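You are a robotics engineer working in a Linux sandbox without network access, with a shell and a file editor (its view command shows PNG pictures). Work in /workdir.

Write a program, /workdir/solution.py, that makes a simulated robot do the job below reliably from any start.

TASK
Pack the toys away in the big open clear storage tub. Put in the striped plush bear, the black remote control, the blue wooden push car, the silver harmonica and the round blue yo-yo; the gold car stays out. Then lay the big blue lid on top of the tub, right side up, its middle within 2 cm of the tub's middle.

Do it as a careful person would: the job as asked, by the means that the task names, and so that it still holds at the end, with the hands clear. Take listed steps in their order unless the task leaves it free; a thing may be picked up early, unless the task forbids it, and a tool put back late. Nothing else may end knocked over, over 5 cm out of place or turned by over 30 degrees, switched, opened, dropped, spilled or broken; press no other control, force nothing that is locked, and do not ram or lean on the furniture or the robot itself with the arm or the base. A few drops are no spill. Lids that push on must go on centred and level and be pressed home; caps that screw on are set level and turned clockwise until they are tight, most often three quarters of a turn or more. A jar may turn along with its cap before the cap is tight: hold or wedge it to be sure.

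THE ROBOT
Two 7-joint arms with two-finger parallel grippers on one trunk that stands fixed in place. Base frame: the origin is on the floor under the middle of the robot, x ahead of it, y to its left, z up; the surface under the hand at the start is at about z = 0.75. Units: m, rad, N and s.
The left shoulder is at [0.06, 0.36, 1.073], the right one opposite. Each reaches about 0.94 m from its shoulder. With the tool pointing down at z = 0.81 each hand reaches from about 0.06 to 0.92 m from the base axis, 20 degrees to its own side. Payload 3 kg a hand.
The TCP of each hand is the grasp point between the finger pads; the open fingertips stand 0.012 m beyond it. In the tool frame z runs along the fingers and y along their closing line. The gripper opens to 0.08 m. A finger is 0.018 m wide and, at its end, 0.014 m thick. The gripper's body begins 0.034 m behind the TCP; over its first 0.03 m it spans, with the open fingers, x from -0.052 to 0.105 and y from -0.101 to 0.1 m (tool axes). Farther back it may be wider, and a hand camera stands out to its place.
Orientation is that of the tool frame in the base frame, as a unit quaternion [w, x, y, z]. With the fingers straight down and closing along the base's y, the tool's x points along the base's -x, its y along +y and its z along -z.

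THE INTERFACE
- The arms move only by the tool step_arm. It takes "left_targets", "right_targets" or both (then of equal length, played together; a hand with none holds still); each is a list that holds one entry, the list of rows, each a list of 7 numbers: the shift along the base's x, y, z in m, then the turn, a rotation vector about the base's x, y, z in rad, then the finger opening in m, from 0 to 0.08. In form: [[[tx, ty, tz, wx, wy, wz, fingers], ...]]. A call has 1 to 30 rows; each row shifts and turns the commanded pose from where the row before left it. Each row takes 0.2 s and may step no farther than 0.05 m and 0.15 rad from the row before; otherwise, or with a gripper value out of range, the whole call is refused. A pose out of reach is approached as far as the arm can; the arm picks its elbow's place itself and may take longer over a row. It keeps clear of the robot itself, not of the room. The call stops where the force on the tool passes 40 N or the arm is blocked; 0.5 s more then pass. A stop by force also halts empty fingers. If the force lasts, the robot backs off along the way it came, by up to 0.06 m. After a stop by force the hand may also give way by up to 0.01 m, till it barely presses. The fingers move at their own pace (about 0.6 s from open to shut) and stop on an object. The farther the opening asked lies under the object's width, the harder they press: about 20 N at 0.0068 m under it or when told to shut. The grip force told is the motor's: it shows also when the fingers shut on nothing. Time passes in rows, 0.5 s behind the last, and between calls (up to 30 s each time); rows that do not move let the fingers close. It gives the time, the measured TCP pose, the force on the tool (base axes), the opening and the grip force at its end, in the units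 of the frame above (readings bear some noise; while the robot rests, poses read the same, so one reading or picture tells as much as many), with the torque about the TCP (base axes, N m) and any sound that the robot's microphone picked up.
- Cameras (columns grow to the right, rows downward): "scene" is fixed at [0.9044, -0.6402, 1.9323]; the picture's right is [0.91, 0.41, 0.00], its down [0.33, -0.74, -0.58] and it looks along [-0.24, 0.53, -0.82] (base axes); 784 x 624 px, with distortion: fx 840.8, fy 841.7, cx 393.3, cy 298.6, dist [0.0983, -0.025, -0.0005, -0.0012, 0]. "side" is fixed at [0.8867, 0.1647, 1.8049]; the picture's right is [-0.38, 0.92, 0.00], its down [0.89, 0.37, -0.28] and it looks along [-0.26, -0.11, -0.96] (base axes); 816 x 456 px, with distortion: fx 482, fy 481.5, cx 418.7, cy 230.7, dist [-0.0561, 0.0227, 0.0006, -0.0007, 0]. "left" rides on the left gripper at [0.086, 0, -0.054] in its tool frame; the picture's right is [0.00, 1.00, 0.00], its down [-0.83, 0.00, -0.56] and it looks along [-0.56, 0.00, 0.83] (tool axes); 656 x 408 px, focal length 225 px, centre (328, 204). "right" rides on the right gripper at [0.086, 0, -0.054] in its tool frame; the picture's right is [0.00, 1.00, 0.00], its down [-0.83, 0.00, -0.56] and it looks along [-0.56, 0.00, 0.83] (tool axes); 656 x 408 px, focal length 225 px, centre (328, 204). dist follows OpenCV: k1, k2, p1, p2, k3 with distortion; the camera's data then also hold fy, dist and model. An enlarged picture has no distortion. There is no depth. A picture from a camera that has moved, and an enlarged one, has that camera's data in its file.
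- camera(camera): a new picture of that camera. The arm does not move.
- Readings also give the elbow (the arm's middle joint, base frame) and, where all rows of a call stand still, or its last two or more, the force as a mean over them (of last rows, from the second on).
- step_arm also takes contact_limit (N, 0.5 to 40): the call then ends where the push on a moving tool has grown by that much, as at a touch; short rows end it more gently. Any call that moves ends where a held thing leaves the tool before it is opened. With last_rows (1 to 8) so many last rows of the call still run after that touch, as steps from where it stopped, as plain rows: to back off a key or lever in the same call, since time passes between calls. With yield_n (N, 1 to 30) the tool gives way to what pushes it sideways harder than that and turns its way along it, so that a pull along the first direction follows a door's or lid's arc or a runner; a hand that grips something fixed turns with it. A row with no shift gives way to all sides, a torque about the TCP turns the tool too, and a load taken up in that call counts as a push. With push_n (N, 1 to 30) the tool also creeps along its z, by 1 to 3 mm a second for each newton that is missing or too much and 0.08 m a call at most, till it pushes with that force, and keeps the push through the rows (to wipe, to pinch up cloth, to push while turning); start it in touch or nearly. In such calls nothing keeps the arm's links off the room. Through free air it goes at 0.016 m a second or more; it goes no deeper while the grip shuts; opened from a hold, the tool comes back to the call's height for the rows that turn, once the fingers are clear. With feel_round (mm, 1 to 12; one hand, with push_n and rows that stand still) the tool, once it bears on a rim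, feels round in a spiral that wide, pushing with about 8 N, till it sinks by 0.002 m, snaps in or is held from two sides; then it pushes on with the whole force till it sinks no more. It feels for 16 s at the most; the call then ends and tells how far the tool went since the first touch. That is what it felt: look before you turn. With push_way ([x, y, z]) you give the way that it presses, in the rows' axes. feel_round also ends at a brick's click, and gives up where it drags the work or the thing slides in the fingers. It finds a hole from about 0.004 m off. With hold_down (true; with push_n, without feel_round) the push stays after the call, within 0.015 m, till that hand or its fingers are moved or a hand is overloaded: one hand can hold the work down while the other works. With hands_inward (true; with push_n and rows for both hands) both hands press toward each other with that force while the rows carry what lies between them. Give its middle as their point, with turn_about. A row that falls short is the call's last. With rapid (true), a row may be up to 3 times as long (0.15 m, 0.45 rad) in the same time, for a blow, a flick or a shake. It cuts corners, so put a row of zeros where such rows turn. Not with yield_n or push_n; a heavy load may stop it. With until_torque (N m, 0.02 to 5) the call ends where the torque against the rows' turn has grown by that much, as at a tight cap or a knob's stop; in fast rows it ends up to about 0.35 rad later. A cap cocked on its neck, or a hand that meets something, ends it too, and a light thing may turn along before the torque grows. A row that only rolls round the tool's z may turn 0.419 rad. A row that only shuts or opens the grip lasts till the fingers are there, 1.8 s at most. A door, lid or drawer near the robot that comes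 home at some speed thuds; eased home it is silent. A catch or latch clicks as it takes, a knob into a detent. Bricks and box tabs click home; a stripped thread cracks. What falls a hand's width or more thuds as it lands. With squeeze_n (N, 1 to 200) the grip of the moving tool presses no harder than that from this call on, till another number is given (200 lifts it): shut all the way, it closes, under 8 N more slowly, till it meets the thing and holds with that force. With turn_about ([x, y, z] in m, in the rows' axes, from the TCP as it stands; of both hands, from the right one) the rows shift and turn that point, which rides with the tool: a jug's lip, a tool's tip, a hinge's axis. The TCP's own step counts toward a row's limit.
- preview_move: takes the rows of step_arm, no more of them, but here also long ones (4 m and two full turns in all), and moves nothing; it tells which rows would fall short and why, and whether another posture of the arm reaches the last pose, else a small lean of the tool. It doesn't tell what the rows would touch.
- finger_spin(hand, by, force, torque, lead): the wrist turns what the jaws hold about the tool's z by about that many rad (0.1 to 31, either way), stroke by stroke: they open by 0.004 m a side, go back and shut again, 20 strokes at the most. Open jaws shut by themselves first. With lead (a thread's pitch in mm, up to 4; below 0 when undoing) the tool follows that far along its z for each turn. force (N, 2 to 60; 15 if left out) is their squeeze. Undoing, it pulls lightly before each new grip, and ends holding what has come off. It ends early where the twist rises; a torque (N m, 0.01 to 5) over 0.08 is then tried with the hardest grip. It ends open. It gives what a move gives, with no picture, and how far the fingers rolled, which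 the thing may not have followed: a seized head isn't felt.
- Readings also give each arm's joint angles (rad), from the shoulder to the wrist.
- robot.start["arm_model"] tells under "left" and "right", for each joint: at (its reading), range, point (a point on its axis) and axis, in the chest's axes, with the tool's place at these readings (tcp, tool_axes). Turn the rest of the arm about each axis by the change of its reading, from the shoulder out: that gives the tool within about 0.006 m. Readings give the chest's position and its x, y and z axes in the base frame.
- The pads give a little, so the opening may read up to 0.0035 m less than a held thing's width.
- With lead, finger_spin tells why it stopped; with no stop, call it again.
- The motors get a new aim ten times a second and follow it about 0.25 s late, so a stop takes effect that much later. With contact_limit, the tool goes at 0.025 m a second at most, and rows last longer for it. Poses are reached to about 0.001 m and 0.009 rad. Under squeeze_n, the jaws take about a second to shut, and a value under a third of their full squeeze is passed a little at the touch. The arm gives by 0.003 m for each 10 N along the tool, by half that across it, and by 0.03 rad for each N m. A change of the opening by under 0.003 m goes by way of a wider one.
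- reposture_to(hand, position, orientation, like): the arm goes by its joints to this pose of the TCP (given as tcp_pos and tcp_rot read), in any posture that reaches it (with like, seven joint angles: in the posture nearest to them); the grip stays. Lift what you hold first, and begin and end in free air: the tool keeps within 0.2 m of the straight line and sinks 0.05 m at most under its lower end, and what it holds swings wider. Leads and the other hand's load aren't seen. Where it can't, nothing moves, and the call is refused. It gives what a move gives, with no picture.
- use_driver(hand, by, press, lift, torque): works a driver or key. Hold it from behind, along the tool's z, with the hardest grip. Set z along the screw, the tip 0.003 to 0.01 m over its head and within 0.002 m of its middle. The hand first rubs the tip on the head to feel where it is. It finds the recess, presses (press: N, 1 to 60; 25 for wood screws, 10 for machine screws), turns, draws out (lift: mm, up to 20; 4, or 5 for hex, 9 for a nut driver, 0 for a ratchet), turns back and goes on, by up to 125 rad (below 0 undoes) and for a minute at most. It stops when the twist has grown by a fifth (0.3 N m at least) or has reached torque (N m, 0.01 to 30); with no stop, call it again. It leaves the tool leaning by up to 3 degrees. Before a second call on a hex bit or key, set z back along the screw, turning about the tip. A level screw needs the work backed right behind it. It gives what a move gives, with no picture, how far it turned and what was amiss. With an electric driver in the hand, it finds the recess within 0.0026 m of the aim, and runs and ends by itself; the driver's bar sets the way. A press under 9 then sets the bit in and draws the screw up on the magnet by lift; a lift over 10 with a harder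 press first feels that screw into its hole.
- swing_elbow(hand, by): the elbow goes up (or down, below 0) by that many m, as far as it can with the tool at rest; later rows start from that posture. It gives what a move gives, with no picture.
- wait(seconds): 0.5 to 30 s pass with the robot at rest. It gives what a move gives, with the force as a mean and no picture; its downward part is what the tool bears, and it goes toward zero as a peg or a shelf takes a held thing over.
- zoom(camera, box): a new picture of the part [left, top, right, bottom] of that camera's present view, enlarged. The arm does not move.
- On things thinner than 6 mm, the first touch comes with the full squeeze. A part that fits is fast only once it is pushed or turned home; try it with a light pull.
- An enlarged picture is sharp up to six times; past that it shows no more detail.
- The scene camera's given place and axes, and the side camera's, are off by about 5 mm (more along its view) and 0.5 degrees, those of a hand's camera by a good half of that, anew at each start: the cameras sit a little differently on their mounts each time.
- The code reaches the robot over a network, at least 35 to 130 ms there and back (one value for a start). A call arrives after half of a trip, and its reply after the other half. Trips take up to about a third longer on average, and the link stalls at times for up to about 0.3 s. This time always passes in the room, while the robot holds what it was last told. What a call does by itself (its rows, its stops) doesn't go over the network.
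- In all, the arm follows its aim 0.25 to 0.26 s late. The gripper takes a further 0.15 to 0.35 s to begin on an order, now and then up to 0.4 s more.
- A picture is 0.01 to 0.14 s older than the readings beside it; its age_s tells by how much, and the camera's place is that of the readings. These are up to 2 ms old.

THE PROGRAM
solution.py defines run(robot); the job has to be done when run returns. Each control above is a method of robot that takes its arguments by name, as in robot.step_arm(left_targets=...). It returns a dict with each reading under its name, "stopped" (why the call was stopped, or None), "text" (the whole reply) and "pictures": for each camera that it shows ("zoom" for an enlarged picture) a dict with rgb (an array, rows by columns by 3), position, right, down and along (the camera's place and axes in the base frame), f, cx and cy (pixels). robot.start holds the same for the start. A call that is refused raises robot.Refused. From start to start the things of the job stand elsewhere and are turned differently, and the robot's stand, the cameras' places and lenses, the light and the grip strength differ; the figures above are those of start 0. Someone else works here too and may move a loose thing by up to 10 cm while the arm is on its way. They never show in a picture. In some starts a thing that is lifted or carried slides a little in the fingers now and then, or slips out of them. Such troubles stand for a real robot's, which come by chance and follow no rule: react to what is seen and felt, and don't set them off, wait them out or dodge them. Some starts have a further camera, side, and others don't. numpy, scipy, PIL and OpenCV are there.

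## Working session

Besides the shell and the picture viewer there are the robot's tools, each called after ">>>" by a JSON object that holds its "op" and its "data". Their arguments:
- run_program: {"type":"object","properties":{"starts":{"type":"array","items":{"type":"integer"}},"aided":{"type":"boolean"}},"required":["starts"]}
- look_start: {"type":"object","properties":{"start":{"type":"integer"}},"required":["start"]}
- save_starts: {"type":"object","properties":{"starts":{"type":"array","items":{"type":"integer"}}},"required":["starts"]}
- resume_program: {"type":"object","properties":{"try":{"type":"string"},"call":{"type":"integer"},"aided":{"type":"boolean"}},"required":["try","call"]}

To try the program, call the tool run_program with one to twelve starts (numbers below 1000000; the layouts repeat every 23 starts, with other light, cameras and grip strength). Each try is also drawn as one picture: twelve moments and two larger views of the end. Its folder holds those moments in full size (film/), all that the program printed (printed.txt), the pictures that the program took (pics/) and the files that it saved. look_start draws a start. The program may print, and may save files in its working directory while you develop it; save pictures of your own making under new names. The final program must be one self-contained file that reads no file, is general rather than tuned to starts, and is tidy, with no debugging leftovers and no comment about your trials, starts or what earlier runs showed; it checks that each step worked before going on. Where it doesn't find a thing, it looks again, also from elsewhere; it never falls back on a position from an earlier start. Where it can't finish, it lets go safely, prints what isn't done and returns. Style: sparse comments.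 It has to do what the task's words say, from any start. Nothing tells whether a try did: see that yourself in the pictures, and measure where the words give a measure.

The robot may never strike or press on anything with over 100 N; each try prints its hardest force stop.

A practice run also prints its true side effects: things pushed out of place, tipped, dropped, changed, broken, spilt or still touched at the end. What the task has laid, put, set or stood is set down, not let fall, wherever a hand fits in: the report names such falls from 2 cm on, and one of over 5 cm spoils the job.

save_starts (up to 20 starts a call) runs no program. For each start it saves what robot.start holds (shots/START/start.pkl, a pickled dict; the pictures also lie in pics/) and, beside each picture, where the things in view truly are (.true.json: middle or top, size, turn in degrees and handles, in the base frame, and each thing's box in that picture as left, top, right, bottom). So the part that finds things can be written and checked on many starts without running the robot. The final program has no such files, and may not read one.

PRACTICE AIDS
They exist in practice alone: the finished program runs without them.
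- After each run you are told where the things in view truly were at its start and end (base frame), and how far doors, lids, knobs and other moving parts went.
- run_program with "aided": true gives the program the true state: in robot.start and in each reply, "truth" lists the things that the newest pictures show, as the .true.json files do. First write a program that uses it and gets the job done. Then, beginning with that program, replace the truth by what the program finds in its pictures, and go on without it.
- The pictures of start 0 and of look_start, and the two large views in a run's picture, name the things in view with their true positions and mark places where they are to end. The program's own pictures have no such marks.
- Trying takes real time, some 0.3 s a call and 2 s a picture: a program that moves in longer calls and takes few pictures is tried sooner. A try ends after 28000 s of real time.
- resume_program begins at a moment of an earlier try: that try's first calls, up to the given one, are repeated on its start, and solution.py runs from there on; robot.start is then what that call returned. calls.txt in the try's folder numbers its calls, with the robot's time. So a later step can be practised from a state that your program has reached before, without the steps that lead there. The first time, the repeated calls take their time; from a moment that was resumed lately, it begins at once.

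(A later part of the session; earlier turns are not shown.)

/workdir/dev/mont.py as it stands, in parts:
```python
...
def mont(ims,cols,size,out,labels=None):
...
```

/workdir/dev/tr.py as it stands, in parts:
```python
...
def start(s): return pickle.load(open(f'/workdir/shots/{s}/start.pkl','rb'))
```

```bash
cd /workdir; cat src/c_plan.py src/d_see.py src/e_arm.py
```

```text
# ---------------------------------------------------------------- planning

CELL = 0.002
CORNER = np.array([0.0, -1.0])
GRID = np.stack(np.meshgrid(np.arange(680), np.arange(1000), indexing="ij"), -1) * CELL + CORNER


def disc(radius):
    return cv2.getStructuringElement(cv2.MORPH_ELLIPSE, (2 * int(round(radius)) + 1,) * 2)


def squircle_norm(pose, points, power=3.3):
    local = (points - pose[:2, 3]) @ pose[:2, :2]
    return (np.abs(local) ** power).sum(-1) ** (1 / power)


class Relief:
    """Heights over the table on a fine grid; all that is under a height counts as solid."""

    def __init__(self, z=None):
        self.z = np.zeros(GRID.shape[:2], np.float32) if z is None else z.astype(np.float32)

    def __or__(self, other):
        return Relief(np.maximum(self.z, other.z))

    def index(self, points):
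        cells = np.rint((points[..., :2] - CORNER) / CELL).astype(np.int32)
        return cells[..., 0] * self.z.shape[1] + cells[..., 1]

    def at(self, points):
        return self.z.take(self.index(points), mode="clip")

    def with_thing(self, thing):
        points = apply(thing.pose, thing.shape.skin)
        z = np.zeros_like(self.z)
        np.maximum.at(z.reshape(-1), self.index(points) % z.size, points[:, 2] - TABLE)
        return self | Relief(cv2.morphologyEx(z, cv2.MORPH_CLOSE, disc(2)))

    def with_tub(self, tub):
        i, j = ((tub[:2, 3] - CORNER) / CELL).astype(int)
        window = np.s_[max(0, i - 80):i + 80, max(0, j - 80):j + 80]
        norm = squircle_norm(tub, GRID[window])
        z = np.zeros_like(self.z)
        z[window] = np.clip((norm - TUB_WALL) / TUB_TAPER, TUB_FLOOR, TUB_HEIGHT) * (norm < TUB_RIM + 0.003)
        return self | Relief(z)

    def grown(self, margin):
        return Relief(cv2.dilate(self.z, disc(margin / CELL)))

    def overlap(self, points):
        """How far the deepest of these points lies under the relief."""
        return (self.at(points) + TABLE - points[:, 2]).max()

    def landing(self, offsets, spots):
        """The height at which a cloud of points, lowered at each spot, first touches."""
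        index = self.index(spots)[:, None] + self.index(offsets[:, :2] + CORNER)
        return (self.z.take(index, mode="clip") - offsets[:, 2].astype(np.float32)).max(1)


@dataclass
class Grasp:
    side: str
    tool: np.ndarray
    held: np.ndarray
    grip: Grip
    opening: float
    cost: float


@dataclass
class Stow:
    tool: np.ndarray
    rest: np.ndarray
    fall: float
    cost: float


def forearm_skin(side, tool):
    """Points under the wrist joint and the forearm."""
    wrist = wrist_of(side, tool)
    back = unit(SHOULDER[side] - wrist)
    across = unit(np.cross(back, UP))
    under = np.cross(back, across)
    arc = [0.052 * (np.sin(a) * back + np.cos(a) * under) for a in np.linspace(-1.5, 1.5, 15)]
    line = [d * back + (0.045 - 0.1 * abs(d)) * under for d in np.arange(-0.05, 0.3, 0.008)]
    return (wrist + np.array(arc + line)[:, None] + np.linspace(-0.1, 0.1, 11)[:, None] * across).reshape(-1, 3)


def grasps(toy, thing, others):
    """The reachable ways to grip a thing from above, the plainest and roomiest first."""
    own = Relief().with_thing(thing)
    tight, roomy = others.grown(0.003), others.grown(0.012)
    turns = np.arange(0, 360, 15) if toy.round else (0, 180)
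    rolls = (0, 8, -8) if toy.round else (0, 8, -8, 16, -16, 24, -24)
    skews = (0,) if toy.round or toy.soft else (0, 15, -15)
    pitches = (0, 8, -8, 16, -16, 24, -24, 31, -31, 38, -38, 46, -46)
    found = []
    for grip, half_turn, roll, skew, pitch in product(thing.shape.grips, turns, rolls, skews, pitches):
        lying = thing.pose @ turn(z=half_turn * DEG) if toy.round else thing.pose
        facing = turn(z=0 if toy.round else grip.angle + half_turn * DEG)
        square = shift(grip.x, 0, grip.z) @ facing
        pitched = turn(y=pitch * DEG) @ DOWN
        tool = lying @ square @ turn(z=skew * DEG) @ turn(x=roll * DEG) @ pitched
        sides = [side for side in SIDES if reachable(side, tool)]
        if not sides:
            continue
        # A hard thing squares itself to the pads as they shut.
        held = np.linalg.inv(tool) @ lying if toy.soft else np.linalg.inv(square @ pitched)
        cost = abs(pitch) / 16 + abs(roll) / (16 if toy.soft else 5) + abs(skew) / 5
        cost += 0 if grip.firm else 2 + 60 * abs(grip.x) * toy.round
        options = []
        for slack, slack_cost in ((0.024, 0.0), (0.012, 0.7)):
            opening = min(OPEN, grip.width + slack)
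            hand = apply(tool, hand_skin(opening))
            if own.overlap(hand) > (0.012 if toy.soft else -0.001) or hand[:, 2].min() < TABLE + 0.002:
                continue
            squeeze = 600 * max(0, tight.overlap(hand) + 0.002) + min(1, 100 * max(0, roomy.overlap(hand) + 0.003))
            options.append((cost + slack_cost + squeeze, opening))
        for side in sides if options else ():
            total, opening = min(options)
            total += 600 * max(0, roomy.overlap(forearm_skin(side, tool)))
            total += 0.6 * (not reachable(side, tool, 0.006))
            found.append(Grasp(side, tool, held, grip, opening, total))
    return sorted(found, key=lambda grasp: grasp.cost)


def release_opening(toy, grip):
    return min(OPEN, grip.width + (0.008 if toy.soft else 0.007))


def berth_frames(tub, packed):
    """The turns and mirrorings of the packing pattern that best agree with what is in the tub."""
    frames = [tub @ turn(z=k * np.pi / 2) @ np.diag([mirror, 1.0, 1.0, 1.0])
              for k, mirror in product(range(4), (1, -1))]
    misfit = np.array([sum(gap(frame @ shift(*toy.berth), thing.pose) for toy, thing in packed.items())
                       for frame in frames])
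    return [frame for frame, off in zip(frames, misfit) if off < misfit.min() + 0.02]


class Packer:
    """Finds where a held toy can be set down in the tub: low, steady, and with room for the hand."""

    def __init__(self, tub, packed):
        self.tub = tub
        self.frames = berth_frames(tub, packed)
        walls, hard, soft = Relief().with_tub(tub), Relief(), Relief()
        for toy, thing in packed.items():
            if toy.soft:
                soft = soft.with_thing(thing)
            else:
                hard = hard.with_thing(thing)
        self.ground = walls | hard | soft
        self.padded = walls.grown(0.004) | hard.grown(0.002) | soft
        steps = np.arange(-0.072, 0.073, 0.004)
        spots = np.stack(np.meshgrid(steps, steps), -1).reshape(-1, 2) + np.rint(tub[:2, 3] / CELL) * CELL
        self.spots = spots[squircle_norm(tub, spots) < 0.072]

    def best(self, toy, shape, grasp):
        stow = self.search(toy, shape, grasp, 0.022, 30 if toy.round else 90)
        if stow is None or stow.cost > 0.04:
            other = self.search(toy, shape, grasp, 1.0, 22.5)
            if other is not None and (stow is None or other.cost < stow.cost):
                stow = other
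        return stow

    def search(self, toy, shape, grasp, stray, yaw_step):
        hand = hand_skin(release_opening(toy, grasp.grip))
        to_tool = shift(*-shape.middle) @ np.linalg.inv(grasp.held)
        rolls = (0, 15, -15, 24, -24, 30, -30, 36, -36) if toy.soft else (0, 7, -7, 14, -14)
        pitches = (0, 10, -10, 20, -20, 30, -30) if toy.round else (0, 8, -8)
        quarters = [(shape.sole[:, 0] * a > 0.004) & (shape.sole[:, 1] * b > 0.003)
                    for a, b in product((1, -1), repeat=2)]
        bed = self.ground if toy.soft else self.padded
        pull = 1.5 if toy.soft else 0.5
        best = None
        for yaw in yaw_of(self.tub) + np.arange(0, 360, yaw_step) * DEG:
            off = np.min([np.linalg.norm(self.spots - (frame @ shift(*toy.berth))[:2, 3], axis=1)
                          + (0 if toy.round else 0.04 * abs(wrap(yaw - yaw_of(frame), np.pi)))
                          for frame in self.frames], 0)
            spots, off = self.spots[off < stray], off[off < stray]
            if not len(spots):
                continue
            sole = apply(turn(z=yaw), shape.sole)
            props = np.array([self.ground.landing(sole[quarter], spots) for quarter in quarters])
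            rest, wobble = props.mean(0), np.ptp(props, axis=0)
            top = props.max(0) + shape.height + 0.3 * wobble
            base = 0.3 * rest + 0.5 * wobble + pull * off + 10 * np.maximum(0, top - HEADROOM)
            for roll, pitch in product(rolls, pitches):
                tilt_cost = (abs(roll) * (0.2 if toy.soft else 1) + abs(pitch)) * 0.0003
                keep = np.flatnonzero(base + tilt_cost < (best.cost if best else 1.0))
                if not len(keep):
                    continue
                attitude = turn(z=yaw) @ turn(y=pitch * DEG) @ turn(x=roll * DEG)
                cloud = apply(attitude @ to_tool, hand)
                cloud = cloud[cloud[:, 2] < TUB_HEIGHT - shape.middle[2]]
                height = np.maximum(self.padded.landing(cloud, spots[keep]) + 0.001,
                                    bed.landing(apply(attitude, shape.sole - shape.middle), spots[keep]))
                fall = np.maximum(0, height - shape.middle[2] - rest[keep])
                cost = base[keep] + tilt_cost + fall + 2 * np.maximum(0, fall - 0.015)
                for i in np.argsort(cost)[:6]:
                    if best and cost[i] >= best.cost:
                        break
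                    tool = shift(*spots[keep[i]], TABLE + height[i]) @ attitude @ to_tool
                    if reachable(grasp.side, tool, 0.006) and reachable(grasp.side, shift(z=0.17) @ tool, 0.003):
                        best = Stow(tool, on_table(*spots[keep[i]], yaw, rest[keep[i]]), fall[i], cost[i])
                        break
        return best


def plan_stow(toy, thing, options, packer):
    """The grasp that gives the best pick and set-down together, with that set-down."""
    best, stows = None, {}
    for grasp in options:
        if (best and grasp.cost > best[0] - 0.3) or len(stows) >= 24:
            break
        key = (grasp.side, np.round(grasp.held, 3).tobytes())
        if not grasp.grip.firm or key in stows:
            continue
        stow = stows[key] = packer.best(toy, thing.shape, grasp)
        if stow and (best is None or grasp.cost + 100 * stow.cost < best[0]):
            best = (grasp.cost + 100 * stow.cost, grasp, stow)
    return best and best[1:]


def plan_draw(thing, options, others, tub):
    """A grasp, a free place that is easier to pick from, and the lift needed on the way there."""
    sole = apply(thing.pose, thing.shape.sole) - thing.pose[:3, 3]
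    spots = GRID[::5, ::5].reshape(-1, 2)
    way = np.linalg.norm(spots - thing.pose[:2, 3], axis=1)
    spots, way = spots[way < 0.3], way[way < 0.3]
    near = others.grown(0.012)
    cost = 4 * way + 1000 * near.landing(sole, spots) + 30 * others.grown(0.034).landing(sole, spots)
    cost += 30 * np.maximum(0, 0.245 - squircle_norm(tub, spots)) + 100 * (spots[:, 0] < 0.42)
    stretch = {side: np.linalg.norm(spots - SHOULDER[side][:2], axis=1) for side in SIDES}
    packers = [side for side in SIDES if np.linalg.norm(tub[:2, 3] - SHOULDER[side][:2]) < 0.78] or SIDES
    cost += 40 * np.maximum(0, np.min([stretch[side] for side in packers], 0) - 0.775)
    best = None
    for grasp in options[:12]:
        hand = apply(grasp.tool, hand_skin(grasp.opening))
        body = np.vstack([hand, forearm_skin(grasp.side, grasp.tool)[::3], sole + thing.pose[:3, 3]])
        for i in np.argsort(cost)[:40]:
            if cost[i] > 8 or (best and grasp.cost + cost[i] > best[0]):
                break
            move = np.append(spots[i] - thing.pose[:2, 3], TABLE - thing.pose[2, 3])
            tool = shift(*move) @ grasp.tool
            if not reachable(grasp.side, tool):
                continue
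            clash = max(0, near.overlap(hand + move), near.overlap(forearm_skin(grasp.side, tool)))
            hurdle = max(near.overlap(body + k * move * (1, 1, 0)) for k in np.linspace(0.1, 1, 10))
            lift = 0.004 if hurdle < 0.001 else hurdle + 0.015
            total = grasp.cost + cost[i] + 600 * clash + (10 if grasp.grip.firm else 60) * lift
            if best is None or total < best[0]:
                best = (total, grasp, move, lift)
    return best and best[1:]


def plan_lid(lid, tub, others):
    """The hand, its pose on the lid's bead, and the number of quarter turns of the lid on the tub."""
    near = others.grown(0.012)
    plans = []
    for side, edge, half_turn, quarter in product(SIDES, range(4), (0, np.pi), range(4)):
        pinch = turn(z=edge * np.pi / 2) @ shift(0, LID_BEAD, 0.0165) @ turn(z=half_turn) @ DOWN
        goal = tub @ shift(z=LID_SEAT) @ turn(z=quarter * np.pi / 2)
        tools = [lid @ pinch, goal @ pinch]
        if not all(reachable(side, shift(z=dz) @ tool, 0.01) for tool in tools for dz in (0, 0.1)):
            continue
        outer = [SIDES[side] * (tool[1, 3] - thing[1, 3]) / LID_BEAD for tool, thing in zip(tools, (lid, goal))]
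        cost = abs(wrap(yaw_of(goal) - yaw_of(lid))) - 0.5 * outer[1] - 0.2 * outer[0]
        cost += 0.2 * sum(abs(lean_and_yaw(side, tool)[2]) for tool in tools)
        cost += 600 * max(0, near.overlap(apply(tools[0], hand_skin(0.04))))
        plans.append((cost, side, pinch, quarter))
    if not plans:
        raise GiveUp("no hand reaches both the lid and the tub")
    return min(plans, key=lambda plan: plan[0])[1:]


# ---------------------------------------------------------------- seeing

LENS = np.array([0.086, 0.0, -0.054])
LENS_TILT = 34.2 * DEG


def looking_from(x, y, height, heading, slant):
    """The tool pose that puts its camera at this place, slanted from the vertical toward the heading."""
    attitude = turn(z=heading) @ turn(y=LENS_TILT - slant) @ DOWN
    return shift(x, y, TABLE + height) @ attitude @ shift(*-LENS)


# ---------------------------------------------------------------- moving

TRAVEL = TABLE + 0.22


class Arms:
    """Straight, guarded moves of the two hands, and their latest readings."""

    def __init__(self, robot):
        self.robot, self.reading = robot, robot.start
        self.aim = {side: self.pose(side) for side in SIDES}
        self.opening = {side: OPEN for side in SIDES}

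    def pose(self, side):
        pose = shift(*self.reading[f"{side}_tcp_pos"])
        pose[:3, :3] = Rotation.from_quat(np.roll(self.reading[f"{side}_tcp_rot"], -1)).as_matrix()
        return pose

    def width(self, side):
        return self.reading[f"{side}_width"]

    def rows(self, side, waypoints, stride):
        rows, here = [], self.aim[side]
        for goal in waypoints:
            start, end = (np.r_[pose[:3, 3], np.hstack(lean_and_yaw(side, pose)[:2])] for pose in (here, goal))
            change = end - start
            swing = np.linalg.norm(change[3:6]) + abs(change[6])
            count = int(np.ceil(max(np.linalg.norm(change[:3]) / stride, swing / min(0.14, 5 * stride), 1)))
            pace = np.ones(count) if count < 3 or stride < 0.01 else np.r_[0.3, 0.7, np.ones(count), 0.6, 0.2]
            for part in np.cumsum(pace) / pace.sum():
                state = start + part * change
                there = shift(*state[:3]) @ turn(*state[3:6]) @ turn(z=state[6]) @ DOWN
                step = np.r_[there[:3, 3] - here[:3, 3], rotvec(there @ np.linalg.inv(here)), self.opening[side]]
                rows.append(step.tolist())
                here = there
        return rows

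    def go_both(self, routes, stride=0.04, **options):
        """Follow the waypoints of each hand; tells whether that went through without a stop."""
        rows = {side: self.rows(side, route, stride) for side, route in routes.items()}
        count = max(map(len, rows.values()))
        for side in rows:
            rows[side] += [[0.0] * 6 + [float(self.opening[side])]] * (count - len(rows[side]))
        for first in range(0, count, 30):
            targets = {f"{side}_targets": [rows[side][first:first + 30]] for side in rows}
            self.reading = self.robot.step_arm(**targets, **options)
            if self.reading["stopped"]:
                break
        for side, route in routes.items():
            pose = self.pose(side)
            miss = np.linalg.norm(pose[:3, 3] - route[-1][:3, 3])
            miss += 0.1 * np.linalg.norm(rotvec(np.linalg.inv(pose) @ route[-1]))
            self.aim[side] = pose if self.reading["stopped"] or miss > 0.007 else route[-1]
        return not self.reading["stopped"]

    def go(self, side, *waypoints, **options):
        return self.go_both({side: waypoints}, **options)

    def feel(self, side, goal, force=2.5):
        """Creep toward the goal; tells whether something was touched."""
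        return not self.go(side, goal, stride=0.004, contact_limit=force)

    def set_fingers(self, side, opening, squeeze=200):
        self.opening[side] = opening
        self.go(side, self.aim[side], squeeze_n=squeeze)

    def route(self, side, goal):
        """Up, across at a height that clears the tub, and down."""
        here = self.aim[side]
        over = [at_height(pose, TRAVEL) for pose in (here, goal) if pose[2, 3] < TRAVEL - 0.005]
        return over + [goal]

    def travel(self, side, goal, **options):
        return self.go(side, *self.route(side, goal), **options)

    def park(self, side):
        rest = shift(0.42, 0.47 * SIDES[side], TABLE + 0.33) @ DOWN
        if gap(self.aim[side], rest) > 0.02:
            self.travel(side, rest)
```

```bash
cd /workdir; cat src/f_job.py dev/aid1.py dev/truthpose.py dev/lib.py dev/tr.py dev/mont.py dev/geo.py dev/build.sh
```

```text
# ---------------------------------------------------------------- the job

SURVEY = ((0.40, 0.24, 0.36, 0, 12), (0.58, 0.36, 0.30, -75, 26), (0.66, 0.22, 0.30, -15, 24))


class Job:
    def __init__(self, robot):
        self.arms = Arms(robot)
        self.eyes = Eyes(robot, self.arms)
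        self.tub = self.lid = None
        self.toys = {}
        self.clutter = Relief()

    def survey(self):
        views = []
        for x, y, height, heading, slant in SURVEY:
            self.arms.go_both({side: [looking_from(x, s * y, height, s * heading * DEG, slant * DEG)]
                               for side, s in SIDES.items()})
            views += [self.eyes.shoot(side, "survey") for side in SIDES]
        self.tub = self.eyes.tub()
        self.lid = self.eyes.lid()
        self.toys = {toy: self.eyes.toy(toy) for toy in TOYS}

    def packed(self, but=None):
        return {toy: thing for toy, thing in self.toys.items()
                if thing and toy is not but and squircle_norm(self.tub, thing.pose[:2, 3]) < TUB_WALL}

    def obstacles(self, but=None):
        relief = self.clutter.with_tub(self.tub)
        for toy, thing in self.toys.items():
            if thing and toy is not but:
                relief = relief.with_thing(thing)
        return relief

    def take_turn(self, side):
        for other in SIDES:
            if other != side:
                self.arms.park(other)

    def pack(self, toy):
        arms = self.arms
        draws = 0
        for attempt in range(8):
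            if toy in self.packed():
                return
            thing = self.toys[toy]
            others = self.obstacles(toy)
            options = grasps(toy, thing, others)
            plan = plan_stow(toy, thing, options, Packer(self.tub, self.packed(toy)))
            draw = None
            if plan is None or (draws < 2 and (plan[0].cost > 3 or options[0].cost > 0.4 and plan[1].fall > 0.018)):
                draw = plan_draw(thing, options, others, self.tub)
            if not (plan or draw):
                raise GiveUp(f"no way to grip the {toy.name}")
            grasp = (draw or plan)[0]
            log(toy.name, "plan", plan and (plan[0].side, plan[0].cost, plan[1].fall, plan[1].cost), "draw", draw and (draw[0].side, draw[0].cost, draw[1], draw[2]), grasp.grip, lean_and_yaw(grasp.side, grasp.tool)[0][:2] / DEG)
            side = grasp.side
            self.take_turn(side)
            arms.opening[side] = OPEN
            arms.travel(side, shift(z=0.1) @ grasp.tool)
            self.eyes.shoot(side, "hover " + toy.name)
            seen = self.toys[toy] = self.eyes.toy(toy)
            if gap(seen.pose, thing.pose) > 0.005:
                log("moved")
                continue
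            arms.opening[side] = grasp.opening
            arms.go(side, shift(z=0.06) @ grasp.tool)
            if arms.feel(side, grasp.tool, 4):
                log("touched", arms.pose(side)[:3, 3] - grasp.tool[:3, 3])
            self.eyes.shoot(side, "down " + toy.name)
            seen = self.toys[toy] = self.eyes.toy(toy)
            if gap(seen.pose, thing.pose) > 0.008:
                log("moved late")
                arms.go(side, shift(z=0.1) @ grasp.tool)
                continue
            arms.set_fingers(side, 0.0, 25 if toy.soft else 200)
            log("width", arms.width(side))
            if draw:
                draws += 1
                _, move, lift = draw
                goal = shift(*move) @ grasp.tool
                if arms.go(side, shift(z=lift) @ grasp.tool, shift(z=lift) @ goal, stride=0.012):
                    arms.feel(side, shift(z=-0.002) @ goal)
                arms.set_fingers(side, grasp.opening)
                arms.go(side, shift(z=0.1) @ arms.aim[side], stride=0.02)
                self.eyes.shoot(side, "drawn " + toy.name)
                self.toys[toy] = self.eyes.toy(toy)
                continue
            stow = plan[1]
            if arms.travel(side, at_height(stow.tool, TRAVEL), stride=0.03):
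                self.eyes.shoot(side, "carry " + toy.name)
                self.tub = self.eyes.tub()
                self.toys.update({t: self.eyes.toy(t) for t in TOYS if t is not toy})
                self.eyes.slid(toy, side, grasp)
                stow = Packer(self.tub, self.packed(toy)).best(toy, thing.shape, grasp)
                if arms.travel(side, at_height(stow.tool, TABLE + 0.13 + grasp.grip.z), stride=0.02):
                    arms.feel(side, shift(z=-0.001) @ stow.tool)
                    log("release", arms.pose(side)[:3, 3] - stow.tool[:3, 3], "fall", stow.fall)
                    self.eyes.slid(toy, side, grasp)
            arms.set_fingers(side, release_opening(toy, grasp.grip))
            arms.go(side, at_height(arms.aim[side], TABLE + 0.15), stride=0.015)
            self.inspect(side)
            log("rest error", self.toys[toy].pose[:3, 3] - stow.rest[:3, 3], "tub", self.tub[:2, 3])
        raise GiveUp(f"the {toy.name} is not in the tub")

    def inspect(self, side):
        yaw = lean_and_yaw(side, self.arms.aim[side])[1]
        self.arms.opening[side] = OPEN
        self.arms.travel(side, on_table(*self.tub[:2, 3], yaw, 0.3) @ shift(-0.015) @ DOWN)
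        self.eyes.shoot(side, "inspect")
        self.tub = self.eyes.tub()
        self.toys = {toy: self.eyes.toy(toy) for toy in TOYS}

    def close(self):
        arms = self.arms
        for attempt in range(4):
            self.lid = self.eyes.lid()
            if gap(self.lid, self.tub) < 0.01:
                return
            side, pinch, quarter = plan_lid(self.lid, self.tub, self.obstacles())
            other = "left" if side == "right" else "right"
            log("lid", side, pinch[:3, 3], quarter)
            self.take_turn(side)
            arms.opening[side] = OPEN
            arms.travel(side, looking_from(self.lid[0, 3] - 0.03, self.lid[1, 3], 0.3, 0, 15 * DEG))
            self.eyes.shoot(side, "lid top")
            tool = self.lid @ pinch
            arms.opening[side] = 0.04
            arms.travel(side, shift(z=0.08) @ tool)
            self.eyes.shoot(side, "lid hover")
            if gap(self.eyes.lid(), self.lid) > 0.004:
                log("lid moved")
                continue
            arms.go(side, shift(z=0.02) @ tool)
            arms.feel(side, shift(z=-0.004) @ tool, 2)
            arms.set_fingers(side, 0.0)
            goal = self.tub @ shift(z=LID_SEAT) @ turn(z=quarter * np.pi / 2) @ pinch
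            inward = unit((self.tub[:3, 3] - goal[:3, 3]) * (1, 1, 0))
            goal = shift(*goal[:3, 3]) @ turn(*np.cross(inward, UP) * 7 * DEG) @ shift(*-goal[:3, 3]) @ goal
            if arms.go(side, at_height(tool, TABLE + 0.18), at_height(goal, TABLE + 0.17), at_height(goal, TABLE + 0.145), stride=0.02):
                self.eyes.shoot(side, "lid carry")
                s = SIDES[other]
                arms.travel(other, looking_from(self.tub[0, 3] - 0.03, self.tub[1, 3] + s * 0.27, 0.33, -s * 80 * DEG, 50 * DEG))
                self.eyes.shoot(other, "lid watch")
                self.tub = self.eyes.tub()
                off = (self.tub - self.eyes.lid())[:2, 3]
                log("lid off", off, self.eyes.T["blue tub lid"])
                goal = shift(*off) @ goal
                arms.go(side, at_height(goal, TABLE + 0.145), stride=0.008)
                arms.feel(side, shift(z=-0.003) @ goal, 3)
                log("lid down", arms.pose(side)[2, 3])
            arms.set_fingers(side, 0.03)
            arms.go(side, shift(z=0.1) @ arms.aim[side], stride=0.015)
            self.eyes.shoot(other, "lid after")
            self.take_turn(side)
            self.inspect(side)
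            log(self.eyes.T["blue tub lid"], self.tub[:2, 3])


def run(robot):
    job = Job(robot)
    try:
        job.survey()
        for toy in TOYS:
            job.pack(toy)
        job.close()
    except GiveUp as trouble:
        print("Not done:", trouble)
    for side in SIDES:
        job.arms.park(side)


import pickle, time
np.set_printoptions(precision=3, suppress=True, linewidth=200)
def fmt(x):
    if isinstance(x, (float, np.floating)): return '%.3f' % x
    if isinstance(x, tuple): return '(' + ' '.join(map(fmt, x)) + ')'
    if isinstance(x, dict): return str({k: v for k, v in x.items() if k in ('centre', 'yaw', 'tilt')})
    return str(x)
def log(*a): print(*map(fmt, a))
TRUTH, SHOTS = {}, []
class Spy:
    def __init__(s, r): s.r = r; s.start = r.start; s.Refused = r.Refused; s.n = 0; s.note(r.start)
    def note(s, o):
        for t in o.get('truth') or ():
            old = TRUTH.get(t['name'])
            if old and t['name'] in [*NAMES.values(), 'clear storage tub', 'blue tub lid', 'gold toy car'] and 'left_width' in o:
                d = np.subtract(t['centre'], old['centre'])
                if np.linalg.norm(d) > 0.004 and (o['left_gripper_force'] < 3 and o['right_gripper_force'] < 3 or 'tub' == t['name'][-3:]): print('   [call %d t %.0f] %s moved' % (s.n, o['clock'], t['name']), d, 'tilt', t.get('tilt'))
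            TRUTH[t['name']] = t
        if o.get('stopped') and 'as much as was asked' not in o['stopped']: print('   [call %d] STOP' % s.n, o['stopped'][:160])
        return o
    def __getattr__(s, k):
        def f(**a):
            s.n += 1
            return s.note(getattr(s.r, k)(**a))
        return f
class Eyes:
    T = TRUTH
    def __init__(s, robot, arms): s.robot, s.arms = robot, arms
    def shoot(s, side, tag):
        o = s.robot.camera(camera=side); p = dict(o['pictures'][side]); p['rgb'] = cv2.imencode('.png', p['rgb'])[1]
        SHOTS.append(dict(tag=tag, side=side, pic=p, truth=dict(TRUTH), reading={k: v for k, v in o.items() if k not in ('pictures', 'truth', 'text')}, last={k: v for k, v in s.arms.reading.items() if k not in ('pictures', 'truth', 'text')}))
    def tub(s): return on_table(*TRUTH['clear storage tub']['centre'][:2], TRUTH['clear storage tub']['yaw'] * DEG)
    def lid(s): return true_pose(TRUTH['blue tub lid'])
    def toy(s, toy): return Sighting(toy.shapes[0], true_pose(TRUTH[NAMES[toy]]))
    def slid(s, toy, side, grasp):
        t = TRUTH[NAMES[toy]]; h = {BEAR: 0.03, CAR: 0.0353}.get(toy, toy.shapes[0].height / 2)
        log('   in hand', apply(np.linalg.inv(s.arms.pose(side) @ grasp.held), t['centre']) - [0, 0, h], 'w', s.arms.width(side))
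_run = run
def run(robot):
    t = time.process_time()
    try: _run(Spy(robot))
    finally: pickle.dump(SHOTS, open('shots.pkl', 'wb')); print('cpu', time.process_time() - t); print(' ' * 3000)


NAMES = {BEAR: 'striped plush bear', REMOTE: 'black remote control', CAR: 'blue wooden push car', HARMONICA: 'harmonica', YOYO: 'yo-yo'}
def true_pose(t):
    c = np.array(t['centre'])
    if 'corners' in t:
        C = np.array(t['corners']); ant = C[np.argmax(np.linalg.norm(C - c, axis=1))] - c
        yaw = np.arctan2(ant[1], ant[0]) - np.arctan2(np.sqrt(max(0, 0.039**2 - (ant[2] + 0.001)**2)), 0.076) + np.pi
        return on_table(c[0], c[1], yaw, c[2] - 0.78)
    h = {'blue wooden push car': 0.0353}.get(t['name'], t['size'][2] / 2)
    return on_table(c[0], c[1], t['yaw'] * DEG, c[2] - h - TABLE)
import sys,time; sys.path.insert(0,'/workdir/dev')
from tr import *; from mont import mont
exec(open('/workdir/dev/sol.py').read()+open('/workdir/dev/truthpose.py').read())
np.set_printoptions(precision=3,suppress=True,linewidth=200)
import json,glob,pickle
def truth(s):
    T={}
    for f in glob.glob(f'/workdir/shots/{s}/pics/*.true.json'):
        for t in json.load(open(f))['things']:
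            T[t['name']]=t
    return T
def start(s): return pickle.load(open(f'/workdir/shots/{s}/start.pkl','rb'))
import cv2,numpy as np
def mont(ims,cols,size,out,labels=None):
    W,H=size; rows=(len(ims)+cols-1)//cols
    M=np.zeros((rows*H,cols*W,3),np.uint8)
    for i,im in enumerate(ims):
        if im.ndim==2: im=np.dstack([im]*3)
        s=min(W/im.shape[1],H/im.shape[0])
        r=cv2.resize(im,(int(im.shape[1]*s),int(im.shape[0]*s)),interpolation=cv2.INTER_AREA if s<1 else cv2.INTER_CUBIC) if s!=1 else im.copy()
        r=np.ascontiguousarray(r)
        if labels: cv2.putText(r,str(labels[i]),(4,16),0,0.55,(255,255,0),1,cv2.LINE_AA)
        y,x=(i//cols)*H,(i%cols)*W
        M[y:y+r.shape[0],x:x+r.shape[1]]=r
    cv2.imwrite(out,M[:,:,::-1])
import numpy as np, cv2
def proj(pic,P):
    d=np.asarray(P,float)-pic['position']; z=d@pic['along']; x=d@pic['right']/z; y=d@pic['down']/z
    if pic.get('dist') is not None:
        k1,k2,p1,p2,k3=pic['dist']; r=x*x+y*y; s=1+r*(k1+r*(k2+r*k3))
        x,y=x*s+2*p1*x*y+p2*(r+2*x*x),y*s+p1*(r+2*y*y)+2*p2*x*y
    return np.stack([pic['cx']+pic['f']*x,pic['cy']+pic.get('fy',pic['f'])*y],-1)
def plane(pic,o,a,b,ra,rb,res,grid=0.01,gain=1.0):
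    u=np.arange(ra[0],ra[1],res); v=np.arange(rb[0],rb[1],res)
    P=np.array(o)+u[None,:,None]*np.array(a)+v[:,None,None]*np.array(b)
    q=(proj(pic,P)-0.5).astype(np.float32)
    im=cv2.remap(pic['rgb'],q[...,0],q[...,1],cv2.INTER_CUBIC)
    im=(255*(im/255.)**(1/gain)).astype(np.uint8)
    if grid:
        g=im.copy()
        for k in range(-100,100):
            x=int(round((k*grid-ra[0])/res)); y=int(round((k*grid-rb[0])/res)); c=(255,0,0) if k==0 else (255,255,0) if k%5==0 else (0,200,0)
            cv2.line(g,(x,0),(x,9999),c,1); cv2.line(g,(0,y),(9999,y),c,1)
        im=cv2.addWeighted(im,0.7,g,0.3,0)
    return im
#!/bin/bash
cd /workdir; cat src/[a-z]_*.py > dev/sol.py; cat dev/sol.py "$@" > solution.py
```

```bash
cd /workdir; cat dev/base.py dev/e6.py; ls runs/009_start16 runs/009_start16/*; cat runs/009_start16/printed.txt | head -40; cat shots/0/pics/000_scene.true.json | head -c 5000
```

```text
import numpy as np, cv2, pickle
from scipy.spatial.transform import Rotation as Rot
DOWN=np.diag([-1.,1,-1])
def Rz(a): return Rot.from_rotvec([0,0,a]).as_matrix()
def Ry(a): return Rot.from_rotvec([0,a,0]).as_matrix()
def Rx(a): return Rot.from_rotvec([a,0,0]).as_matrix()
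CAMP=np.array([0.086,0,-0.054]); CAMT=np.arcsin(0.5623)
class B:
    def __init__(s,robot):
        s.r=robot; s.last=robot.start; s.w={h:min(0.08,robot.start[h+'_width']) if robot.start[h+'_gripper_force']<3 else 0. for h in('left','right')}; s.T={}; s.upd(robot.start); s.shots=[]
    def upd(s,o):
        if 'left_tcp_pos' in o: s.last=o
        t=o.get('truth')
        if t:
            for x in (t['things'] if isinstance(t,dict) else t): s.T[x['name']]=x
        return o
    def pose(s,h):
        q=s.last[h+'_tcp_rot']; return np.array(s.last[h+'_tcp_pos']),Rot.from_quat([q[1],q[2],q[3],q[0]]).as_matrix()
    def rows(s,h,p,R,n):
        p0,R0=s.pose(h); p=p0 if p is None else np.array(p); R=R0 if R is None else R
        d=p-p0; w=Rot.from_matrix(R@R0.T).as_rotvec()
        return d,w
    def move(s,h,p=None,R=None,w=None,step=0.04,**k):
        return s.move2({h:(p,R,w)},step=step,**k)
    def move2(s,tg,step=0.04,astep=0.14,**k):
        D={}
        for h,(p,R,w) in tg.items():
            if w is not None: s.w[h]=w
            D[h]=s.rows(h,p,R,0)
        n=max(1,*[int(np.ceil(max(np.linalg.norm(d)/step,np.linalg.norm(w)/astep))) for d,w in D.values()])
        left=n
        while left>0:
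            m=min(30,left); left-=m
            o=s.upd(s.r.step_arm(**{h+'_targets':[[[*map(float,d/n),*map(float,w/n),float(s.w[h])]]*m] for h,(d,w) in D.items()},**k))
            if o['stopped']: print('  stopped:',o['stopped'][:60]); break
        for h,(p,R,w) in tg.items():
            if p is not None and np.linalg.norm(s.pose(h)[0]-p)>0.004 and not o['stopped']: print('  short',h,np.round(s.pose(h)[0]-p,4))
        return o
    def say(s,tag,hs=('left','right')):
        o=s.last
        for h in ([hs] if isinstance(hs,str) else hs): print(tag,h,'t',o['clock'],'p',o[h+'_tcp_pos'],'F',o[h+'_contact_force'],'M',o[h+'_moment'],'w',o[h+'_width'],'g',o[h+'_gripper_force'])
    def campose(s,c,yaw,pitch):
        # camera at c; pitch 0 = straight down, positive = toward heading yaw
        R=Rz(yaw)@Ry(CAMT-pitch)@DOWN
        return np.array(c)-R@CAMP,R
    def shot(s,cam,tag,box=None):
        o=s.upd(s.r.camera(camera=cam) if box is None else s.r.zoom(camera=cam,box=[int(v) for v in box]))
        p=o['pictures']['zoom' if box is not None else cam]
        s.shots.append(dict(tag=tag,cam=cam,pic=p,truth=dict(s.T),poses={h:s.pose(h) for h in s.w},widths={h:s.last[h+'_width'] for h in s.w}))
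        return p
    def zoomat(s,cam,tag,pic,P,r):
        d=np.array(P)-pic['position']; z=d@pic['along']; u=pic['cx']+pic['f']*(d@pic['right'])/z; v=pic['cy']+pic['f']*(d@pic['down'])/z
        H,W=pic['rgb'].shape[:2]; hv=pic['f']*r/z; hu=hv*W/H
        return s.shot(cam,tag,[max(0,u-hu),max(0,v-hv),min(W,u+hu),min(H,v+hv)])
    def save(s): pickle.dump(s.shots,open('shots.pkl','wb'))
def run(robot):
    b=B(robot)
    for c in ('scene','side'):
        p=b.shot(c,c); b.zoomat(c,c+'_z',p,[0.7,0.1,0.9],0.17)
    b.move('right',*b.campose([0.55,-0.22,0.92],1.2,1.25)); p=b.shot('right','r'); b.zoomat('right','r_z',p,[0.66,0.13,0.9],0.17)
    b.save()
runs/009_start16/calls.txt
runs/009_start16/film.png
runs/009_start16/printed.txt
runs/009_start16/shots.pkl
runs/009_start16/solution.py

runs/009_start16:
calls.txt
film
film.png
pics
printed.txt
shots.pkl
solution.py

runs/009_start16/film:
00_0s.png
01_14s.png
02_33s.png
03_48s.png
04_68s.png
05_87s.png
06_105s.png
07_118s.png
08_145s.png
09_167s.png
10_206s.png
11_216s.png

runs/009_start16/pics:
117_scene.json
117_scene.png
118_zoom.json
118_zoom.png
119_side.json
119_side.png
120_zoom.json
120_zoom.png
122_right.json
122_right.png
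123_zoom.json
123_zoom.png
  short right [0.0057 0.0027 0.0005]
{"time_s": 0.0, "things": [{"name": "striped plush bear", "centre": [0.68, -0.143, 0.78], "corners": [[0.719, -0.219, 0.779], [0.703, -0.093, 0.779], [0.662, -0.076, 0.761], [0.645, -0.189, 0.802]], "top_z": 0.815, "box": [364, 405, 440, 499]}, {"name": "clear storage tub", "centre": [0.562, 0.225, 0.804], "size": [0.241, 0.241, 0.108], "yaw": 159.0, "tilt": 0, "foot_top_z": [0.75, 0.858], "box": [384, 150, 509, 299]}, {"name": "blue wooden push car", "centre": [0.812, 0.374, 0.785], "size": [0.125, 0.04, 0.053], "yaw": -168.0, "tilt": 0, "foot_top_z": [0.759, 0.812], "box": [551, 203, 626, 243]}, {"name": "black remote control", "centre": [0.772, -0.191, 0.765], "size": [0.118, 0.03, 0.031], "yaw": 111.0, "tilt": 0, "foot_top_z": [0.75, 0.781], "box": [434, 455, 456, 542]}, {"name": "yo-yo", "centre": [0.771, 0.215, 0.768], "size": [0.055, 0.055, 0.036], "yaw": -81.0, "tilt": 0, "foot_top_z": [0.75, 0.786], "box": [519, 269, 554, 304]}, {"name": "harmonica", "centre": [0.697, 0.013, 0.76], "size": [0.102, 0.028, 0.021], "yaw": -14.0, "tilt": 0, "foot_top_z": [0.75, 0.771], "box": [421, 344, 480, 392]}, {"name": "blue tub lid", "centre": [0.42, -0.098, 0.757], "size": [0.257, 0.257, 0.014], "yaw": -90.0, "tilt": 0, "foot_top_z": [0.75, 0.764], "box": [174, 290, 358, 445]}, {"name": "black reverse key", "centre": [0.786, -0.188, 0.766], "moves": "slides", "axis": [-0.93, -0.35, 0.0], "now": -0.0, "shut_open": [0.0, 0.002], "box": [455, 494, 458, 504]}, {"name": "left car door", "centre": [0.77, -0.306, 0.779], "handles": [[0.755, -0.298, 0.777]], "moves": "turns", "axis": [0.0, 0.0, -1.0], "pivot": [0.791, -0.3, 0.77], "now": 0.0, "shut_open": [0.0, 60.0], "box": [397, 557, 429, 577]}, {"name": "orange forward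 key", "centre": [0.799, -0.216, 0.767], "moves": "slides", "axis": [-0.93, -0.35, 0.0], "now": -0.0, "shut_open": [0.0, 0.002], "box": [456, 514, 460, 526]}, {"name": "rear axle", "centre": [0.713, -0.34, 0.765], "moves": "turns", "axis": [-0.02, 1.0, 0.0], "pivot": [0.713, -0.34, 0.765], "now": -0.0, "shut_open": [0.0, 360.0], "box": [342, 599, 362, 611]}, {"name": "battery", "centre": [0.61, 0.435, 0.761], "size": [0.05, 0.014, 0.014], "yaw": 3.0, "tilt": 0, "foot_top_z": [0.754, 0.768], "box": [479, 166, 506, 180]}, {"name": "gold toy car", "centre": [0.765, -0.339, 0.781], "size": [0.085, 0.182, 0.049], "yaw": -89.0, "tilt": 0, "foot_top_z": [0.756, 0.805], "box": [327, 536, 467, 625]}, {"name": "battery", "centre": [0.61, 0.47, 0.761], "size": [0.05, 0.014, 0.014], "yaw": 0.0, "tilt": 0, "foot_top_z": [0.754, 0.768], "box": [485, 153, 512, 168]}, {"name": "right car door", "centre": [0.771, -0.373, 0.779], "handles": [[0.757, -0.38, 0.777]], "moves": "turns", "axis": [0.0, 0.0, 1.0], "pivot": [0.793, -0.378, 0.77], "now": 0.0, "shut_open": [0.0, 60.0], "box": [376, 599, 410, 625]}, {"name": "left front wheel", "centre": [0.817, -0.302, 0.765], "moves": "turns", "axis": [-0.02, 1.0, 0.0], "pivot": [0.818, -0.338, 0.765], "now": 0.0, "shut_open": [0.0, 360.0]}]}
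```

View /workdir/start0/pics/000_scene.png

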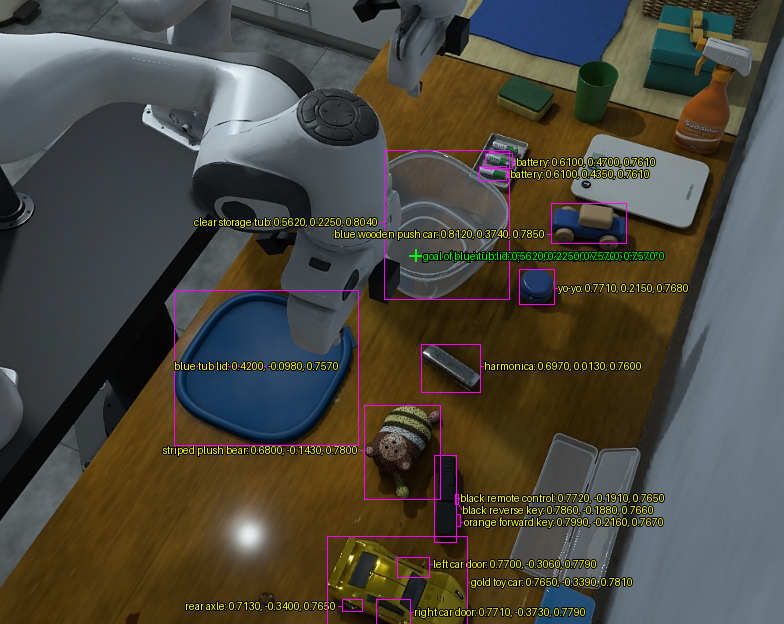

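```bash
cd /workdir
cat > /tmp/v1.py <<'E'
import sys; sys.path.insert(0,'/workdir/dev')
from lib import *
S=pickle.load(open('runs/008_start16/shots.pkl','rb'))
print([s['tag'] for s in S])
ims=[cv2.imdecode(s['pic']['rgb'],1) for s in S]
mont(ims[:6],2,(656,408),'v/a.png',[s['tag']+' '+s['side'] for s in S])
st=start(0); print(st.keys()); print(st['arm_model'])
E
python3 /tmp/v1.py
```

```text
['survey', 'survey', 'survey', 'survey', 'survey', 'survey', 'hover plush bear', 'down plush bear', 'carry plush bear', 'inspect', 'hover remote control', 'down remote control', 'carry remote control', 'inspect', 'hover push car', 'down push car', 'carry push car', 'inspect', 'hover harmonica', 'down harmonica', 'inspect', 'hover harmonica', 'down harmonica', 'carry harmonica', 'inspect', 'hover yo-yo', 'down yo-yo', 'drawn yo-yo', 'hover yo-yo', 'down yo-yo', 'drawn yo-yo']
dict_keys(['stopped', 'text', 'clock', 'left_tcp_pos', 'left_tcp_rot', 'left_contact_force', 'left_moment', 'left_width', 'left_gripper_force', 'left_joint angles', 'left_elbow', 'right_tcp_pos', 'right_tcp_rot', 'right_contact_force', 'right_moment', 'right_width', 'right_gripper_force', 'right_joint angles', 'right_elbow', 'chest position', 'chest axes', 'pictures', 'arm_model'])
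{'left': {'at': [0.12078, -0.18466, 0.09913, 2.11604, 0.01955, 1.20951, 0.21118], 'range': [[-2.86234, 2.86234], [-1.72788, 1.72788], [-2.86234, 2.86234], [0.10472, 3.03687], [-2.86234, 2.86234], [-0.57596, 3.12414], [-3.64774, 2.07694]], 'point': [[0.06, 0.36, 0.0], [0.06, 0.36, 0.0], [0.0024, 0.367, 0.3106], [0.0815, 0.3492, 0.3257], [0.4609, 0.2661, 0.2671], [0.4609, 0.2661, 0.2671], [0.5469, 0.2477, 0.1601]], 'axis': [[0.0, 0.0, -1.0], [0.1204, 0.9927, 0.0], [0.1823, -0.0221, -0.983], [0.2165, 0.9761, 0.0182], [-0.9146, 0.1962, 0.3535], [0.2098, 0.9778, -0.0001], [0.0001, 0.0, 1.0]], 'slides': [False, False, False, False, False, False, False], 'tcp': [0.5469, 0.2477, 0.0601], 'tool_axes': [[-1.0, 0.0002, 0.0001], [0.0002, 1.0, 0.0], [-0.0001, 0.0, -1.0]]}, 'right': {'at': [0.25115, 0.12654, 0.08919, 1.73678, -0.01169, 1.2788, 0.34296], 'range': [[-2.86234, 2.86234], [-1.72788, 1.72788], [-2.86234, 2.86234], [0.10472, 3.03687], [-2.86234, 2.86234], [-0.57596, 3.12414], [-3.64774, 2.07694]], 'point': [[0.06, -0.36, 0.0], [0.06, -0.36, 0.0], [0.0986, -0.3501, 0.3135], [0.1758, -0.3227, 0.3031], [0.5448, -0.192, 0.2715], [0.5448, -0.192, 0.2715], [0.6277, -0.1624, 0.1645]], 'axis': [[0.0, 0.0, 1.0], [-0.2485, 0.9686, 0.0], [0.1222, 0.0314, 0.992], [-0.333, 0.9429, 0.0112], [0.9019, 0.322, -0.2879], [-0.3362, 0.9418, 0.0], [0.0, 0.0, -1.0]], 'slides': [False, False, False, False, False, False, False], 'tcp': [0.6277, -0.1624, 0.0645], 'tool_axes': [[-1.0, 0.0001, 0.0], [0.0001, 1.0, 0.0], [0.0, 0.0, -1.0]]}}
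```

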